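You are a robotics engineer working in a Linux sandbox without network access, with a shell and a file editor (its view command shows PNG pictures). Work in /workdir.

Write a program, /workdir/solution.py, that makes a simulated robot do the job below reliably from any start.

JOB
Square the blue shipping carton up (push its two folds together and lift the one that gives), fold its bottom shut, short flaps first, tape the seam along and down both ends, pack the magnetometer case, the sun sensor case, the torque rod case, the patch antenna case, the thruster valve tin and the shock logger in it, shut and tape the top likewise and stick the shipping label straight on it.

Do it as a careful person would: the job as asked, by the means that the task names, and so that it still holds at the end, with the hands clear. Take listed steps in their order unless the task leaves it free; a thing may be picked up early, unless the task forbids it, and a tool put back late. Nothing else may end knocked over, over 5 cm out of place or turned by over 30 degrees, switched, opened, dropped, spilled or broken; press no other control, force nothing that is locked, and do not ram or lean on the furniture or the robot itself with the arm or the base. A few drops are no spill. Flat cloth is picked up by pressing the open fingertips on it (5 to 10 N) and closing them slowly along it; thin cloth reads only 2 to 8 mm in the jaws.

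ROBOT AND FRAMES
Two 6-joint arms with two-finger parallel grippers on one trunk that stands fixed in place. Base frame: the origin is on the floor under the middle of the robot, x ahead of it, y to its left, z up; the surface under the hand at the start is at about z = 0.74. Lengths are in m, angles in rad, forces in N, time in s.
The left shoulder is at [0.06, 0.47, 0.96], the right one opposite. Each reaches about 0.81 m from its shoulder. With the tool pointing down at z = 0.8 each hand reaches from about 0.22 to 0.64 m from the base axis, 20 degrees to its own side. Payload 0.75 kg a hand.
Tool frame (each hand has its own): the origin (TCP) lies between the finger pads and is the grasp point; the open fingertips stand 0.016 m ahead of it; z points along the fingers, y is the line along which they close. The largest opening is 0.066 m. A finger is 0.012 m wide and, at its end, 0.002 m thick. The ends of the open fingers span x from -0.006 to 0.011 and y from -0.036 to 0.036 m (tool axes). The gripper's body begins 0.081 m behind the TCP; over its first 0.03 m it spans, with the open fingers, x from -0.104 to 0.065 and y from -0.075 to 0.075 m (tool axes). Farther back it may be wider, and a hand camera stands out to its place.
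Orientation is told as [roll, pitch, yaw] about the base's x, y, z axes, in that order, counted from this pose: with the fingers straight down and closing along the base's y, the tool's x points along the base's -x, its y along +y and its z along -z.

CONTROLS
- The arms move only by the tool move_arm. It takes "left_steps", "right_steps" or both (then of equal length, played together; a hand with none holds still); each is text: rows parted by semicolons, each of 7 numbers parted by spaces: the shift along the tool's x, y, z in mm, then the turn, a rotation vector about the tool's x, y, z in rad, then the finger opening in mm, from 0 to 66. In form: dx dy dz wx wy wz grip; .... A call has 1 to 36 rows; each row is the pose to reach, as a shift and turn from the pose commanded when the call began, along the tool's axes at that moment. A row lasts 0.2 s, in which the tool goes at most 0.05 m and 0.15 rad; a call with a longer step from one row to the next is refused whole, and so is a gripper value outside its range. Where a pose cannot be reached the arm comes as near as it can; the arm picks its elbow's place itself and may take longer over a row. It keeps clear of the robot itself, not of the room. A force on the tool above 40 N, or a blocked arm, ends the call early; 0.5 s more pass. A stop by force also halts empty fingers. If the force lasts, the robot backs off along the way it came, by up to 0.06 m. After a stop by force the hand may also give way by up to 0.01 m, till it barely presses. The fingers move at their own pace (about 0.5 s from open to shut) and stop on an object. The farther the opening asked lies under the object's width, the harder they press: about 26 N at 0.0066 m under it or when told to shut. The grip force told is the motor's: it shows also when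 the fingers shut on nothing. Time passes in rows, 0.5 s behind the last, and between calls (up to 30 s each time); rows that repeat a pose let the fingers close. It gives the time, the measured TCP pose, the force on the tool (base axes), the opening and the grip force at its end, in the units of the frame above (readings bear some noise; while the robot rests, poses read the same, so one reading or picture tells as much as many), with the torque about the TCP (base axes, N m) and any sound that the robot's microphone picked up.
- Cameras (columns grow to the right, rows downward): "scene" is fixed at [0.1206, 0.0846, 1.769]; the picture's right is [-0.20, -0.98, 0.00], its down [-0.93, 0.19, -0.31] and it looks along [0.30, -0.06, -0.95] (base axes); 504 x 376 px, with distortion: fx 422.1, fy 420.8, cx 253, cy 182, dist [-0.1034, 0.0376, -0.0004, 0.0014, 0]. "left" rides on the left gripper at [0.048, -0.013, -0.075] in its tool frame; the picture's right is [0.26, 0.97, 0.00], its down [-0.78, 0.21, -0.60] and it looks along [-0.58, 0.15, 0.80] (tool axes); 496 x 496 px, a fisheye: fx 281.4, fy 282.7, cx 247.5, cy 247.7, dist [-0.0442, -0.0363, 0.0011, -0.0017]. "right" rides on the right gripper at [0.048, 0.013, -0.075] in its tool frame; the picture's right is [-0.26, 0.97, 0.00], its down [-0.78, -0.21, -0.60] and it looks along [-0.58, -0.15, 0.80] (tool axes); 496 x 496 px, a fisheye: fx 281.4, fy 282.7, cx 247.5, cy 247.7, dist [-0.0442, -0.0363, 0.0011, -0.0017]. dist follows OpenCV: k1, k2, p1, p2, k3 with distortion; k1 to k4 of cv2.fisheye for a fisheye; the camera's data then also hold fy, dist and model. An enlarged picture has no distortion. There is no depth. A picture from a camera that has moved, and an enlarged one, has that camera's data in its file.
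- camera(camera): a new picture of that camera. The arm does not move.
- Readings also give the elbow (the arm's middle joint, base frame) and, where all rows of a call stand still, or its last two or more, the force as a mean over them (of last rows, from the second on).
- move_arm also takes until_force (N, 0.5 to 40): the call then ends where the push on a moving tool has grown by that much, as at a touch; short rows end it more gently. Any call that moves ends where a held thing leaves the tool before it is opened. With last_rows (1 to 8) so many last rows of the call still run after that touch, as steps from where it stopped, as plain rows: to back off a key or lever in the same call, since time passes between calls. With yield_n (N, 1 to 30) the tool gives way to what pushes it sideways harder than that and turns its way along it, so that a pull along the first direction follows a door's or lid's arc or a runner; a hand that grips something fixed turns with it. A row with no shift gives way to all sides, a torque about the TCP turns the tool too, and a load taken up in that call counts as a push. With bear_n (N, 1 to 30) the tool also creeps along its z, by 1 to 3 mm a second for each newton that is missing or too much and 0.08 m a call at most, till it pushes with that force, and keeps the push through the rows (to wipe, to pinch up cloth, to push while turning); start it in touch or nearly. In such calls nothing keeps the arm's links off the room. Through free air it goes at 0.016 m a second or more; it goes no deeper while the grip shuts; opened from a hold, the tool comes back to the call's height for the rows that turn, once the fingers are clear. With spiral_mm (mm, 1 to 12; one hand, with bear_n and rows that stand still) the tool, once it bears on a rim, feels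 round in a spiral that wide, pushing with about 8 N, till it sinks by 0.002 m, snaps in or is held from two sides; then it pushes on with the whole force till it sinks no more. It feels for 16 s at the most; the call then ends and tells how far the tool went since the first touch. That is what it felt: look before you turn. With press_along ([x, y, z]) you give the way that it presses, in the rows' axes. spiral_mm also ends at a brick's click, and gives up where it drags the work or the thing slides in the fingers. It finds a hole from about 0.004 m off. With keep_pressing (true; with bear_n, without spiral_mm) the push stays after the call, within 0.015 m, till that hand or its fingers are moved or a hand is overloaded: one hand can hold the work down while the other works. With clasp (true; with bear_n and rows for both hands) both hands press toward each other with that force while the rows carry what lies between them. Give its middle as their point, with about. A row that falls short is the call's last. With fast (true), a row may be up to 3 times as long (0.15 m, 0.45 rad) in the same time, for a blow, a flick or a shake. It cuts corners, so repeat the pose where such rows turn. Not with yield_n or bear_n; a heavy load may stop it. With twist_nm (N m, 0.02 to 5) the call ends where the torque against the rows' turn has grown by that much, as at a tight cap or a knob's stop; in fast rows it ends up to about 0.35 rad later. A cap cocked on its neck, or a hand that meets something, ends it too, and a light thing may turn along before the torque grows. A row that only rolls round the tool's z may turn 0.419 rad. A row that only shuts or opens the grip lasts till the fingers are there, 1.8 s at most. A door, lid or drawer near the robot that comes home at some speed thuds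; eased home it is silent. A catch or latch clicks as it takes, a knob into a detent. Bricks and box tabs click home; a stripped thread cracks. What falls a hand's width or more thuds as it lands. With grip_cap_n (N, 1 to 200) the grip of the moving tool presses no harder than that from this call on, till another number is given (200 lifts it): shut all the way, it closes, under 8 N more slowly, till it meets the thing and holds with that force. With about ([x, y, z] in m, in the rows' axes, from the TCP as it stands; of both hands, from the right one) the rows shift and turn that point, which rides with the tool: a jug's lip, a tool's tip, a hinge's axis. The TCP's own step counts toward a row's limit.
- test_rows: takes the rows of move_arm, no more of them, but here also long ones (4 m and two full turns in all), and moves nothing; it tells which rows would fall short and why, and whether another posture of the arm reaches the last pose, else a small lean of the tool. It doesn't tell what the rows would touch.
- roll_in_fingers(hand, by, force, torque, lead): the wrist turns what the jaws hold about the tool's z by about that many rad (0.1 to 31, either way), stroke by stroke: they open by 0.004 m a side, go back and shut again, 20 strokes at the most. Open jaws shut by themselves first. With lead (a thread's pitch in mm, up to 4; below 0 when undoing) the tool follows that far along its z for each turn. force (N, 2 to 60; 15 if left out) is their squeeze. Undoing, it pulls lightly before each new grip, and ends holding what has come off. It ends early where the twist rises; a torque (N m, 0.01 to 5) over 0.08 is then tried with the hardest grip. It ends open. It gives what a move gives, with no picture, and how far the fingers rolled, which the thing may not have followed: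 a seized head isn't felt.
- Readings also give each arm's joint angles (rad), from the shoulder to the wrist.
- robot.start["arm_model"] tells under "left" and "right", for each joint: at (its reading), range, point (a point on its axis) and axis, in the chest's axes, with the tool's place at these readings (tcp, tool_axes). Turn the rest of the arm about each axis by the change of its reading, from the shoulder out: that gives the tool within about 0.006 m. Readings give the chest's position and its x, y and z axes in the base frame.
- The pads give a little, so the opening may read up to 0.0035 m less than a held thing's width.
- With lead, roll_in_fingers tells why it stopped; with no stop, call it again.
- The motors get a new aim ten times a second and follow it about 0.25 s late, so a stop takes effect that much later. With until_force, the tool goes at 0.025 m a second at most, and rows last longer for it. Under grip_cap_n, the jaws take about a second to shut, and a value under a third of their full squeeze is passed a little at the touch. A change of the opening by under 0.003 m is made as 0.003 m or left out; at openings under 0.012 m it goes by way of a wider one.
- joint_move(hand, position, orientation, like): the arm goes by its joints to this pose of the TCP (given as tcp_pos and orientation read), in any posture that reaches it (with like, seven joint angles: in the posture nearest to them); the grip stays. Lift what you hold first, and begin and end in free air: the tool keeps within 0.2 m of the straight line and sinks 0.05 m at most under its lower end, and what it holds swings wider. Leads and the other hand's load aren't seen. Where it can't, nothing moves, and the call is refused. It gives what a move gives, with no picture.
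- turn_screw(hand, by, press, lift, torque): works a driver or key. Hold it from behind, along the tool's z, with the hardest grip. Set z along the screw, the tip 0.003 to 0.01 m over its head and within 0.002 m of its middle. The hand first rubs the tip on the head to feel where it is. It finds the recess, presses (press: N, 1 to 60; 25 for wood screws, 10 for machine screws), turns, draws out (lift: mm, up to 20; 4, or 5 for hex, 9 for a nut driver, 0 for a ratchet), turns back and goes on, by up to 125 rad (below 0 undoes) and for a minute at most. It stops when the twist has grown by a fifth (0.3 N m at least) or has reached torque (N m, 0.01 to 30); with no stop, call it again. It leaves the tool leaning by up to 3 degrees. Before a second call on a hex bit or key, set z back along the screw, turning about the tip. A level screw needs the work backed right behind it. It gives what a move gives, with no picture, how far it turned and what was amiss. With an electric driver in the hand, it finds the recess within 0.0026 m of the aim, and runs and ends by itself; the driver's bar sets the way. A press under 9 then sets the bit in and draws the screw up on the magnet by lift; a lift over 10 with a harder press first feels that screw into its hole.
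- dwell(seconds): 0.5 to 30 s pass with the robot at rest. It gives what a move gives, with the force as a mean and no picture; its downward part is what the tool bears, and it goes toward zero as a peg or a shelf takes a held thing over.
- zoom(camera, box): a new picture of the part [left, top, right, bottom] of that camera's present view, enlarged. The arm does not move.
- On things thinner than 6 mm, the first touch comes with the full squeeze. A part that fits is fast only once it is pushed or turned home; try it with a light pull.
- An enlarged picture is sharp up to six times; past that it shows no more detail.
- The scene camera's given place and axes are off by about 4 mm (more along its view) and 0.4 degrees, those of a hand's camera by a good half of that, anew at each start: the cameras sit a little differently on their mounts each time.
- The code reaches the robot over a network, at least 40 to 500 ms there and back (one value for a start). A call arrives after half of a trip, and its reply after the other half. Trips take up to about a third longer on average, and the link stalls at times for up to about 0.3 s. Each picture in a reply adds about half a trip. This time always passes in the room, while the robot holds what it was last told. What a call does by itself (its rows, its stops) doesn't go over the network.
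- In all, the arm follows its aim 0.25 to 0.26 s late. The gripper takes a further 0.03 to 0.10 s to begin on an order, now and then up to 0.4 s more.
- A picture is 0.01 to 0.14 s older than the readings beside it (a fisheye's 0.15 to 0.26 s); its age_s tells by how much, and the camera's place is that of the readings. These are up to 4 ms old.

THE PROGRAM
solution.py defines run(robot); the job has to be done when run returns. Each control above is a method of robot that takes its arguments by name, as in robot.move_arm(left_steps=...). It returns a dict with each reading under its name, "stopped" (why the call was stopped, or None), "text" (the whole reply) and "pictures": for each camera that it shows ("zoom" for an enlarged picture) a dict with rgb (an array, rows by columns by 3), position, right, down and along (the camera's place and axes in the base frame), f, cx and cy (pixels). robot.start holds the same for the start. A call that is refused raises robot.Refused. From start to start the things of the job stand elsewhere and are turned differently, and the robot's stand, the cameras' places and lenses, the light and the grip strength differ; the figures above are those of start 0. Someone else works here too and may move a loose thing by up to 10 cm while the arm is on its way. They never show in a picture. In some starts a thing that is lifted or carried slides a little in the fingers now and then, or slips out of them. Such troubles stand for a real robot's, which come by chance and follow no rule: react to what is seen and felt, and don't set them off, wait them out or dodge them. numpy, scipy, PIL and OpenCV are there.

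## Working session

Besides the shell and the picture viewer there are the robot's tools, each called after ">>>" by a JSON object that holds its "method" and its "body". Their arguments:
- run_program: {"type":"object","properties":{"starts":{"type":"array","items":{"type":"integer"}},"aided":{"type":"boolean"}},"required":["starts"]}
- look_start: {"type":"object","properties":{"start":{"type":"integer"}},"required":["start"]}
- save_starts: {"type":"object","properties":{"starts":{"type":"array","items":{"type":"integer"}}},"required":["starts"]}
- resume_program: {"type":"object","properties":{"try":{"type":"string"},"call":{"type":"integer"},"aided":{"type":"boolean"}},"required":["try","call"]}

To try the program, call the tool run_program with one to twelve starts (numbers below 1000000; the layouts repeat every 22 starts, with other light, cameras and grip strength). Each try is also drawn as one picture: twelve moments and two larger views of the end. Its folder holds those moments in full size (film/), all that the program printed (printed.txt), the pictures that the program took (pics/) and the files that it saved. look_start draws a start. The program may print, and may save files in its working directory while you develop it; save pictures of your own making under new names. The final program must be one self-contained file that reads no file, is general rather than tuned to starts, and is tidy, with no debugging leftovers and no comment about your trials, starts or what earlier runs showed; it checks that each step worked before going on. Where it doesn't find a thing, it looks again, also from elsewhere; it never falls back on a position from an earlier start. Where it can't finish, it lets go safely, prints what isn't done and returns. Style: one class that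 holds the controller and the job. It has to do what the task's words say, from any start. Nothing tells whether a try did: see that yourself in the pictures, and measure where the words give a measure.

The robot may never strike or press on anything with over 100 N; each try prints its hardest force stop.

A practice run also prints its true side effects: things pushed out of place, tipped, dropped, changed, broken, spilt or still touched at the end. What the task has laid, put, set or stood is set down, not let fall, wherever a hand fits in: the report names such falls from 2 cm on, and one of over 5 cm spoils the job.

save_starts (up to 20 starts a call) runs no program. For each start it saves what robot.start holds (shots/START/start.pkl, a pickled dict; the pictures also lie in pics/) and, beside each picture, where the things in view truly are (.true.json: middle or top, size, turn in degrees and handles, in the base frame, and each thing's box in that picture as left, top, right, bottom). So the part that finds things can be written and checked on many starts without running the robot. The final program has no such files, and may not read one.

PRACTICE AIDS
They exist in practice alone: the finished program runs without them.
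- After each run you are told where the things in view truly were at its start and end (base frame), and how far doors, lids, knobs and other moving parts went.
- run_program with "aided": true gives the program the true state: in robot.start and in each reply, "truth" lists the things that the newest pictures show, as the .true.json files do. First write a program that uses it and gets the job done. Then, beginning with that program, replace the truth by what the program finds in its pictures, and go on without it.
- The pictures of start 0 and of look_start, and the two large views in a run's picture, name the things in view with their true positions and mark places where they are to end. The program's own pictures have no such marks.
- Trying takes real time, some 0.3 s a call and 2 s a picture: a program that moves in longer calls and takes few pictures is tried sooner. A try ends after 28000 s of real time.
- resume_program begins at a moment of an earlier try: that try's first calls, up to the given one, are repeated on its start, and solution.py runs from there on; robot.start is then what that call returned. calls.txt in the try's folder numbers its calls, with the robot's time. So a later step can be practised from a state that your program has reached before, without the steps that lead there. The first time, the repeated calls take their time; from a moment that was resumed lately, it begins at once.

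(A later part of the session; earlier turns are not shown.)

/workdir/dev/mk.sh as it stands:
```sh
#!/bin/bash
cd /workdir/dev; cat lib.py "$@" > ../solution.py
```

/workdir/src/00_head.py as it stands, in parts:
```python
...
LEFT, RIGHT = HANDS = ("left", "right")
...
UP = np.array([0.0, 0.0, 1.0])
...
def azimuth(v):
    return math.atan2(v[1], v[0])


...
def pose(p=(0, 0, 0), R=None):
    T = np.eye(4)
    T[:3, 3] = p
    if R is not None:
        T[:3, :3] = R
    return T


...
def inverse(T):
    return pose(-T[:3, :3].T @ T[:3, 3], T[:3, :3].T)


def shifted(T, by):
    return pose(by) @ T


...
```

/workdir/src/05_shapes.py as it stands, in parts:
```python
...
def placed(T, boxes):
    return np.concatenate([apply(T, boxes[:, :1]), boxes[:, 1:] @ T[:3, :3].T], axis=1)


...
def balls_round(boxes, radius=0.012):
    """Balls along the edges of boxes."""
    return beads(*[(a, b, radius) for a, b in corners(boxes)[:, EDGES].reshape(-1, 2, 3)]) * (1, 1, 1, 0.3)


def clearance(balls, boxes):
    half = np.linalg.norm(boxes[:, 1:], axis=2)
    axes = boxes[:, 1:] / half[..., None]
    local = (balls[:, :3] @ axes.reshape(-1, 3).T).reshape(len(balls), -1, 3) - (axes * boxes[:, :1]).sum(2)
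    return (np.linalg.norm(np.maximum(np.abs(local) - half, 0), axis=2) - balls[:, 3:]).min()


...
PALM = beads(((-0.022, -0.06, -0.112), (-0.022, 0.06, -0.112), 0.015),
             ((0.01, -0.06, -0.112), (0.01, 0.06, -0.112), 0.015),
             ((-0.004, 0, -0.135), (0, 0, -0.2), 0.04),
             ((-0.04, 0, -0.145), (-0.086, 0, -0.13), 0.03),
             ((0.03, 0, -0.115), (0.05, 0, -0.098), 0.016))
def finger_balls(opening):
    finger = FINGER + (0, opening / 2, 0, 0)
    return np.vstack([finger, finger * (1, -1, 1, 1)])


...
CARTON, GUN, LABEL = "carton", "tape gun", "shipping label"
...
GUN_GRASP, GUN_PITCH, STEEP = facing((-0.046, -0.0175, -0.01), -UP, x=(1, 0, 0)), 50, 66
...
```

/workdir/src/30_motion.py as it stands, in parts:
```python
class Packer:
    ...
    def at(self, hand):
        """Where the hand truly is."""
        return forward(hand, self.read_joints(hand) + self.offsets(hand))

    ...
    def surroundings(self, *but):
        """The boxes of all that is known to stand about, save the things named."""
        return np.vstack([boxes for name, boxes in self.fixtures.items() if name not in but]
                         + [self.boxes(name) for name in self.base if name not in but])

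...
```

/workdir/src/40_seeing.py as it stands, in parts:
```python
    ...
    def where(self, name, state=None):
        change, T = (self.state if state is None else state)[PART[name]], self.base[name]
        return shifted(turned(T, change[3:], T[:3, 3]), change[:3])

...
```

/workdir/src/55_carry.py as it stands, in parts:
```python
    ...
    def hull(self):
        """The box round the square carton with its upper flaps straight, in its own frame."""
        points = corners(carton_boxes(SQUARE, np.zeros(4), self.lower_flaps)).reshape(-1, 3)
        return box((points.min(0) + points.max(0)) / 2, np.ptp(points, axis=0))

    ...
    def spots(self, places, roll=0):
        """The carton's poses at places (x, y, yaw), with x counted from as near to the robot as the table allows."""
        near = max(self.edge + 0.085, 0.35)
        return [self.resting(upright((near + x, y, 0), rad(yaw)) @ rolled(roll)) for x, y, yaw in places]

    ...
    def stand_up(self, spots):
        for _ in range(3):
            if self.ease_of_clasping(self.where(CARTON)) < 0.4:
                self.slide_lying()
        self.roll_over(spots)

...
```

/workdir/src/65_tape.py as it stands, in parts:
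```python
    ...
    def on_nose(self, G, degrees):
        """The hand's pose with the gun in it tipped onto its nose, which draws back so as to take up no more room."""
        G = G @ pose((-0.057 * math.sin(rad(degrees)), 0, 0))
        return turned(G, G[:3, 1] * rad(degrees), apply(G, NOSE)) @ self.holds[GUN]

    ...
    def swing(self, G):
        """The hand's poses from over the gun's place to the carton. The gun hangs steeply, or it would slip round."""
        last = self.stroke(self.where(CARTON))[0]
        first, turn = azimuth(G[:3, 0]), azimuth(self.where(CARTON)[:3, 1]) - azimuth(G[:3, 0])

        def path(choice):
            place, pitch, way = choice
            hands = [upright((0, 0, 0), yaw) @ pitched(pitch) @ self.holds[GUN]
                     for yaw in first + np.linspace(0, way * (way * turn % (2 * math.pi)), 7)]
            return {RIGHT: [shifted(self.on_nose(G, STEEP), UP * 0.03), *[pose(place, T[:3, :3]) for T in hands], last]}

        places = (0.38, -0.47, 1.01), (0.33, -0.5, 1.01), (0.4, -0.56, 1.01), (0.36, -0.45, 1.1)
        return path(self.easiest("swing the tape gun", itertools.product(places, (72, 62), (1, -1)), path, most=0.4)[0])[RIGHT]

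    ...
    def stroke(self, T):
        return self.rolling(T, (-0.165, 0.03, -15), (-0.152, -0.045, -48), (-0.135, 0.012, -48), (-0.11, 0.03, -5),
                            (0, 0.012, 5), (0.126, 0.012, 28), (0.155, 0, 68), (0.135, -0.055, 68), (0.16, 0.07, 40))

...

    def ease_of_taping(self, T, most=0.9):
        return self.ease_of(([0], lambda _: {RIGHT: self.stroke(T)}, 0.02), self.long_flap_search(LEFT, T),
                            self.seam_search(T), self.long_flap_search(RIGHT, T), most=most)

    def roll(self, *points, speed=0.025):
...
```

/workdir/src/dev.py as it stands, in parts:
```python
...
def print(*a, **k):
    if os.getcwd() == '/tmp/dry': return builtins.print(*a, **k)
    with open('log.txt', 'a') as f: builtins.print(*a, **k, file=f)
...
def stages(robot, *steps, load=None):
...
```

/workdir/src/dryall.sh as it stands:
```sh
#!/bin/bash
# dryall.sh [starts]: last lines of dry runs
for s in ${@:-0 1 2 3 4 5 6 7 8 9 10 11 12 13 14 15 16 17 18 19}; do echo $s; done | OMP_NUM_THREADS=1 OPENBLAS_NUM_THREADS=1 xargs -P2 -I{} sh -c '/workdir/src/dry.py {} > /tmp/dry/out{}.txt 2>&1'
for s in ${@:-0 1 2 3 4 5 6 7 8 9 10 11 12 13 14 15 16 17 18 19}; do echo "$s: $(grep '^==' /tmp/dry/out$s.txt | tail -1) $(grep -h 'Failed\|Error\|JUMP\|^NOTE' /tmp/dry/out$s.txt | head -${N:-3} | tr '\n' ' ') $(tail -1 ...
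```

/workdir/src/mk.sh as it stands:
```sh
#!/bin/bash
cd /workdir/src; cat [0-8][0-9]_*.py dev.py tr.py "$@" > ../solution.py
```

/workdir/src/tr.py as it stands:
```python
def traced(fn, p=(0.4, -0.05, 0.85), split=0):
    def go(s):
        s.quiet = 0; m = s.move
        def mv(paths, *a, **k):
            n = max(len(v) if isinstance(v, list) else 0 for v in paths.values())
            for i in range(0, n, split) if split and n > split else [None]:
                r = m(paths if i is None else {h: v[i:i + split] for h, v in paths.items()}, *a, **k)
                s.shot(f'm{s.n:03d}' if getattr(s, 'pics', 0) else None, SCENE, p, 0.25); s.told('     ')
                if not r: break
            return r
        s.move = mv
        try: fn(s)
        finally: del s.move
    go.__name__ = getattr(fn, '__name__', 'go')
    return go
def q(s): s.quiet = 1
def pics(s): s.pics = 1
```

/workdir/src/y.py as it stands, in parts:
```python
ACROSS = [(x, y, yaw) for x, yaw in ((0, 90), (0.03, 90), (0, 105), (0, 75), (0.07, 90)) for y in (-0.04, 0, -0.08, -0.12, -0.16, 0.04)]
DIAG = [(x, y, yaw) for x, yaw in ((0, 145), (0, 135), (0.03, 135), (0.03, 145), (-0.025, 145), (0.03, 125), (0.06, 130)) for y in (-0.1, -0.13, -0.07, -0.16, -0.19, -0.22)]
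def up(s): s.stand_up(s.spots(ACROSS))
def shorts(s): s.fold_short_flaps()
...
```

```bash
cd /workdir/src; python3 - <<'E'
import re
p='65_tape.py'; s=open(p).read()
s=s.replace("""            return {RIGHT: [shifted(self.on_nose(G, STEEP), UP * 0.03), *[pose(place, T[:3, :3]) for T in hands], last]}
""","""            over = pose((*start[:2, 3], place[2]), hands[0][:3, :3])
            return {RIGHT: [start, over, *[pose(place, T[:3, :3]) for T in hands[1:]], last]}
""")
s=s.replace("""        last = self.stroke(self.where(CARTON))[0]
""","""        start, last = shifted(self.on_nose(G, STEEP), UP * 0.03), self.stroke(self.where(CARTON))[0]
""")
s=s.replace("""    def ease_of_taping(self, T, most=0.9):
""","""    def ease_of_taping(self, T, most=0.9):
        at_gun = placed(inverse(self.where(GUN) @ GUN_GRASP) @ T, self.hull())
        most = min(most, clearance(np.vstack([finger_balls(0.04), PALM]), at_gun) / 0.035)
""")
open(p,'w').write(s)
p='y.py'; s=open(p).read()
s=s.replace("def up(s): s.stand_up(s.spots(ACROSS))","def at(s): T = s.where(CARTON); print('NOTE', T[:2, 3], round(math.degrees(azimuth(T[:3, 0]))), end=' ')\ndef up(s): at(s); s.stand_up(s.spots(ACROSS)); at(s); print()")
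open(p,'w').write(s)
E
./mk.sh y.py; N=6 ./dryall.sh 2 4 11 13 14 17
```

```text
2: == put_gun_back NOTE [ 0.393 -0.034] 77   easiest hold the carton T {'l': (0.98, [-0.3, 0.8, 1.8, 1.4, -1.4, 1.0])} NOTE [ 0.35 -0.04] 90  NOTE [ 0.325 -0.1  ] 145 0.86 NOTE [ 0.35 -0.04] 90   easiest hold the carton T {'l': (0.97, [-0.4, 0.7, 1.9, -1.8, 1.5, 1.1])} NOTE [ 0.35 -0.04] 90  NOTE [ 0.35 -0.1 ] 145 0.51  dry end 2 907.19
4: == up NOTE [ 0.367 -0.039] 103   easiest hold the carton T {'l': (0.98, [-0.6, 0.6, 2.4, 0.8, -1.5, 1.5])} NOTE [ 0.35 -0.04] 90  NOTE [ 0.325 -0.1  ] 145 0.86 NOTE [ 0.35 -0.04] 90   easiest hold the carton T {'l': (0.97, [-0.4, 0.7, 1.9, 1.4, -1.5, -2.0])} Failed: there is no clear way for the right hand  dry end 4 595.50
11: == put_gun_back NOTE [ 0.359 -0.04 ] 90   easiest hold the carton T {'l': (0.98, [-0.5, 0.6, 2.3, 1.0, -1.4, 1.4])} NOTE [ 0.35 -0.04] 90  NOTE [ 0.325 -0.1  ] 145 0.86 NOTE [ 0.35 -0.04] 90   easiest hold the carton T {'l': (0.97, [-0.4, 0.7, 1.9, 1.4, -1.5, -2.0])} NOTE [ 0.35 -0.08] 90  NOTE [ 0.325 -0.07 ] 145 0.51  dry end 11 908.9
13: == put_gun_back NOTE [ 0.42  -0.225] 90   easiest hold the carton T {'l': (0.93, [-0.8, 0.9, 1.6, 0.8, -1.0, 1.1])} NOTE [ 0.38 -0.16] 90  JUMP left 0.9486012845559895 NOTE [ 0.35 -0.19] 135 0.43 NOTE [ 0.35 -0.16] 90   easiest hold the carton T {'l': (0.84, [-0.6, 0.8, 1.7, 1.2, -1.3, -2.1])} NOTE [ 0.38 -0.16] 90   dry end 13 904.6
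14: == put_gun_back NOTE [ 0.369 -0.037] 105   easiest hold the carton T {'l': (0.97, [-0.7, 0.2, 2.3, -2.0, 0.5, -0.7])} NOTE [ 0.35 -0.04] 90  NOTE [ 0.35 -0.07] 145 0.34 NOTE [0.35 0.  ] 90   easiest hold the carton T {'l': (0.22, [-0.3, 0.7, 2.0, 1.5, -1.5, -2.0])} NOTE [0.35 0.  ] 90  NOTE [ 0.35 -0.07] 145 0.51  dry end 14 920.4
17: == diag NOTE [ 0.509 -0.105] 102   easiest hold the carton T {'l': (0.98, [-0.6, 0.8, 1.8, 0.7, -1.2, 1.2])} NOTE [ 0.35 -0.12] 75  Failed: there is no way to move the carton  dry end 17 191.9
```

```bash
cd /workdir/src; cat > t1.py <<'E'
def dbg(s):
    others = balls_round(s.surroundings(CARTON, "table", "platform"))
    for p, T in zip(DIAG, s.spots(DIAG)):
        g = clearance(others, placed(T, s.hull())); e = s.ease_of_taping(T)
        if g > 0 and e > 0: print(p, round(g, 3), round(e, 2))
def run(robot): stages(robot, 'survey', 'square_up', up, shorts, dbg)
E
./mk.sh y.py t1.py; ./dry.py 17 | sed -n '/== dbg/,$p' | cut -c1-150
```

```text
== dbg
(0, -0.1, 145) 0.017 0.69
(0, -0.13, 145) 0.046 0.7
(0, -0.16, 145) 0.076 0.67
(0, -0.19, 145) 0.091 0.25
(0, -0.13, 135) 0.04 0.23
(0, -0.16, 135) 0.07 0.9
(0, -0.19, 135) 0.1 0.43
(0.03, -0.13, 135) 0.049 0.37
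(0.03, -0.16, 135) 0.076 0.76
(0.03, -0.19, 135) 0.083 0.13
(-0.025, -0.1, 145) 0.017 0.86
(-0.025, -0.13, 145) 0.046 0.9
(-0.025, -0.16, 145) 0.076 0.9
(-0.025, -0.19, 145) 0.105 0.41
(0.06, -0.16, 130) 0.098 0.28
dry end 17 191.99999999999997
```

```bash
cd /workdir/src/old; for f in x5 x6 x7 x8; do echo "# $f"; cut -c1-260 $f.py; done; cd /workdir/runs; ls -d 0[345]*; grep -l "torque rod" 0[2345]*/solution.py 2>/dev/null | head -3; ls /workdir/dev /workdir/*.md /workdir/*.txt 2>/dev/null
```

```text
# x5
def run(robot):
    s = Dev(robot); s.restore('/workdir/runs/040_start2/t1.pkl'); C, u = s.C, s.u; w = -np.cross(UP, u)
    W = lambda a, b, t=0: gunpose(C + u * a + UP * b - w * 0.002, u, rad(t)) @ s.H
    s.move({LEFT: [shifted(s.aim(LEFT), UP * 0.04), (shifted(s.aim(LEFT), UP * 0.05 + w * 0.1), 0.04)]})
    L = facing(C + w * 0.062 + u * 0.0, -UP * math.cos(rad(40)) - w * math.sin(rad(40)) - u * 0.1, y=u); L = L if L[:3, 0] @ w < 0 else L @ pose(R=rot(UP * math.pi))
    s.move({LEFT: shifted(L, UP * 0.04)}); s.move({LEFT: shifted(L, -UP * 0.010)}, speed=0.04); s.show()
    s.move({RIGHT: [W(0.05, 0.006, 22)]}, speed=0.04); s.rep('a', C, 0.18); s.shot('l1', LEFT)
    s.move({RIGHT: [W(0.115, 0.006, 45), W(0.127, 0.004, 45), W(0.133, -0.003, 45), W(0.128, -0.015, 45), W(0.126, -0.05, 45)]}, speed=0.03); s.rep('b', C + u * 0.04, 0.2); s.save('t2')
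    for t in (35, 25):
        s.move({RIGHT: W(0.126 + (45 - t) * 0.0003, -0.05, t)}, speed=0.03); s.show()
    s.move({RIGHT: W(0.16, -0.05, 25)}, speed=0.03); s.show(); s.move({RIGHT: W(0.19, -0.05, 45)}, speed=0.03); s.rep('d', C + u * 0.12, 0.14); s.shot('l2', LEFT); s.save('t3')
# x6
def run(robot):
    s = Dev(robot); s.restore('/workdir/runs/042_start2/t3.pkl'); C, u = s.C, s.u; w = -np.cross(UP, u)
    W = lambda a, b, t=0: gunpose(C + u * a + UP * b - w * 0.002, u, rad(t)) @ s.H
    t = 60
    s.move({RIGHT: [W(0.17, 0.0, t), W(0.135, 0.0, t)]}, speed=0.05)
    s.move({RIGHT: [W(0.116, 0.0, t)]}, speed=0.02); s.show()
    for b in range(8, 65, 8):
        s.move({RIGHT: [W(0.116, -b / 1000, t)]}, speed=0.02); s.show(str(b))
    print([k for k in s.reading]); s.rep(None)
    s.move({RIGHT: W(0.19, -0.05, t)}, speed=0.05); s.rep('b', C + u * 0.125 - UP * 0.03, 0.06); s.save('t4')
# x7
def run(robot):
    s = Dev(robot); s.restore('/workdir/runs/044_start2/t4.pkl'); C, u = s.C, s.u; w = -np.cross(UP, u)
    W = lambda a, b, t=0: gunpose(C + u * a + UP * b - w * 0.002, u, rad(t)) @ s.H
    s.move({RIGHT: [W(0.116, -0.055, 60)]}, speed=0.02); s.show()
    for t in range(55, 29, -5):
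        s.move({RIGHT: [W(0.116 + max(0, 45 - t) * 0.0004, -0.055, t)]}, speed=0.02); s.show(str(t))
    s.move({RIGHT: W(0.17, -0.05, 40)}, speed=0.02); s.rep('b', C + u * 0.125 - UP * 0.03, 0.06)
    s.move({RIGHT: [W(0.165, 0.03, 35)]}, speed=0.02)
    s.move({LEFT: [shifted(s.aim(LEFT), UP * 0.08), shifted(s.aim(LEFT), UP * 0.1 + w * 0.15)]}); s.rep(None, C, 0.2)
    s.move({RIGHT: [W(0.05, 0.05, 20), W(-0.1, 0.05, 0)]}, speed=0.05)
    s.save('t5')
    G = upright((0.442, -0.338, 0.769), rad(5)); T = G @ facing((-0.05, -0.018, -0.017), -UP, x=(1, 0, 0))
    nose = apply(G, (0.145, -0.05, -0.029)); pad = backed(T, TIP)[:3, 3]
    def A(b): return shifted(T, apply(turned(pose(), G[:3, 1] * rad(b), nose), pad) - pad)
    T0 = shifted(A(38), vec(-0.06, 0, 0.2))
    s.move({RIGHT: facing(T0[:3, 3], -UP, x=np.cross(UP, u))}); s.swing(RIGHT, T0, near=vec(0.3, 0, 2, 0, 1, -2.8)); s.rep(None)
    s.move({RIGHT: shifted(A(38), UP * 0.02)}, speed=0.08); s.move({RIGHT: A(37)}, speed=0.03); s.rep('c', G[:3, 3])
    s.set_grip({RIGHT: 0}, grip_cap_n=10); s.load[RIGHT] = NO_LOAD
    s.move({RIGHT: [A(b) for b in (30, 20)]}, speed=0.05); s.rep(None, G[:3, 3])
    s.move({RIGHT: [A(b) for b in (10, 0)]}, speed=0.05); s.rep(None, G[:3, 3])
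    s.set_grip({RIGHT: 0.05}, grip_cap_n=200); s.move({RIGHT: backed(T, 0.15)}); s.rep('d', G[:3, 3]); s.save('t6')
    T = facing(C - u * 0.26 - w * 0.1 + UP * 0.06, -UP + u * 0.3 + w * 0.2, x=-u - w * 0.5); print(solve(RIGHT, T)); s.swing(RIGHT, T); s.shot('e', RIGHT); s.save('t7')
# x8
def run(robot):
    s = Dev(robot); s.restore('/workdir/runs/039_start2/t0.pkl'); C, u = s.C, s.u; w = -np.cross(UP, u); D = []
    s.load = {LEFT: NO_LOAD, RIGHT: (0.3, apply(inverse(s.H), (0.02, -0.005, -0.005)))}
    W = lambda a, b, t=0: gunpose(C + u * a + UP * b - w * 0.001, u, rad(t)) @ s.H
    def log():
        for h in HANDS: D.append((h, solve(h, s.sent[h], s.joints[h]), s.read_joints(h), s.joints[h], np.r_[s.reading[h + '_force'], s.reading[h + '_ft_torque']], s.side[h].copy()))
    def go(*k, sp=0.02):
        s.move({RIGHT: [W(*x) for x in k]}, speed=sp, rest=2); log(); r = apply(inverse(s.H), ROLLER)
        print(s.n, k[-1], np.round(np.array([u, w, UP]) @ (apply(s.at(RIGHT), r) - apply(s.aim(RIGHT), r)) * 1000), np.round((s.sent[RIGHT][2, 3] - s.read_pose(RIGHT)[2, 3]) * 1000))
    log(); s.move({LEFT: shifted(s.aim(LEFT), -UP * 0.012)}, speed=0.03)
    go((-0.16, -0.045, -15), sp=0.04); go((-0.14, -0.045, -15))
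    for a in (-0.13, -0.125, -0.12, -0.115, -0.11): go((a, -0.045, -15))
    for b in (-0.03, -0.015): go((-0.11, b, -15))
    go((-0.115, 0.0, -15), (-0.118, 0.008, -15)); go((-0.11, 0.003, -15))
    for a in (-0.09, -0.07, -0.05, -0.03, -0.01): go((a, 0.0, -15 + (a + 0.11) * 150))
    s.rep('e', C - u * 0.08, 0.14); s.save('t1')
    s.move({LEFT: [shifted(s.aim(LEFT), UP * 0.05), (shifted(s.aim(LEFT), UP * 0.06 + w * 0.1), 0.04)]}); log()
    L = facing(C + w * 0.062 + u * 0.0, -UP * math.cos(rad(40)) - w * math.sin(rad(40)) - u * 0.1, y=u); L = L if L[:3, 0] @ w < 0 else L @ pose(R=rot(UP * math.pi))
    s.move({LEFT: shifted(L, UP * 0.04)}); log(); s.move({LEFT: shifted(L, -UP * 0.012)}, speed=0.04); log(); s.move({LEFT: shifted(L, -UP * 0.018)}, speed=0.04)
    for a in (0.02, 0.05, 0.08, 0.11): go((a, 0.002, (a + 0.01) * 400))
    go((0.125, 0.002, 55), (0.132, -0.002, 60)); go((0.125, -0.008, 60))
    for b in (-0.015, -0.03, -0.045): go((0.114, b, 60))
    s.save('t2')
    for t in (45, 35, 25): go((0.116 + max(0, 45 - t) * 0.0003, -0.045, t))
    go((0.122, -0.06, 25)); go((0.17, -0.06, 45))
    s.rep('f', C + u * 0.125 - UP * 0.03, 0.12); pickle.dump(D, open('D.pkl', 'wb'))
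030_start2
031_start2
032_start2
033_start2
034_start2
035_start2
036_start2
036_start5
036_start9
037_start2
038_start2
039_start2
040_start2
041_start2
042_start2
043_start2
044_start2
045_start2
046_start2
047_start2
048_start2
049_start2
050_start2
051_start2
052_start2
053_start17
054_start13
054_start17
054_start2
054_start4
054_start7
054_start9
055_start0
055_start3
055_start5
055_start9
056_start3
056_start5
056_start8
057_start3
057_start5
057_start8
058_start5
058_start9
059_start5
054_start13/solution.py
054_start17/solution.py
054_start2/solution.py
/workdir/dev:
cal1.py
cal2.py
cal3.py
cal4.py
cal5.py
cal6.py
dry.py
e1.py
e10.py
e11.py
e12.py
e13.py
e2.py
e3.py
e4.py
e5.py
e6.py
e7.py
e8.py
e9.py
fit1.py
fit2.py
fit3.py
flaps.py
last.sh
lay.py
lay2.py
layouts.pkl
lib.py
mk.sh
mont.py
off.py
vis.py
```

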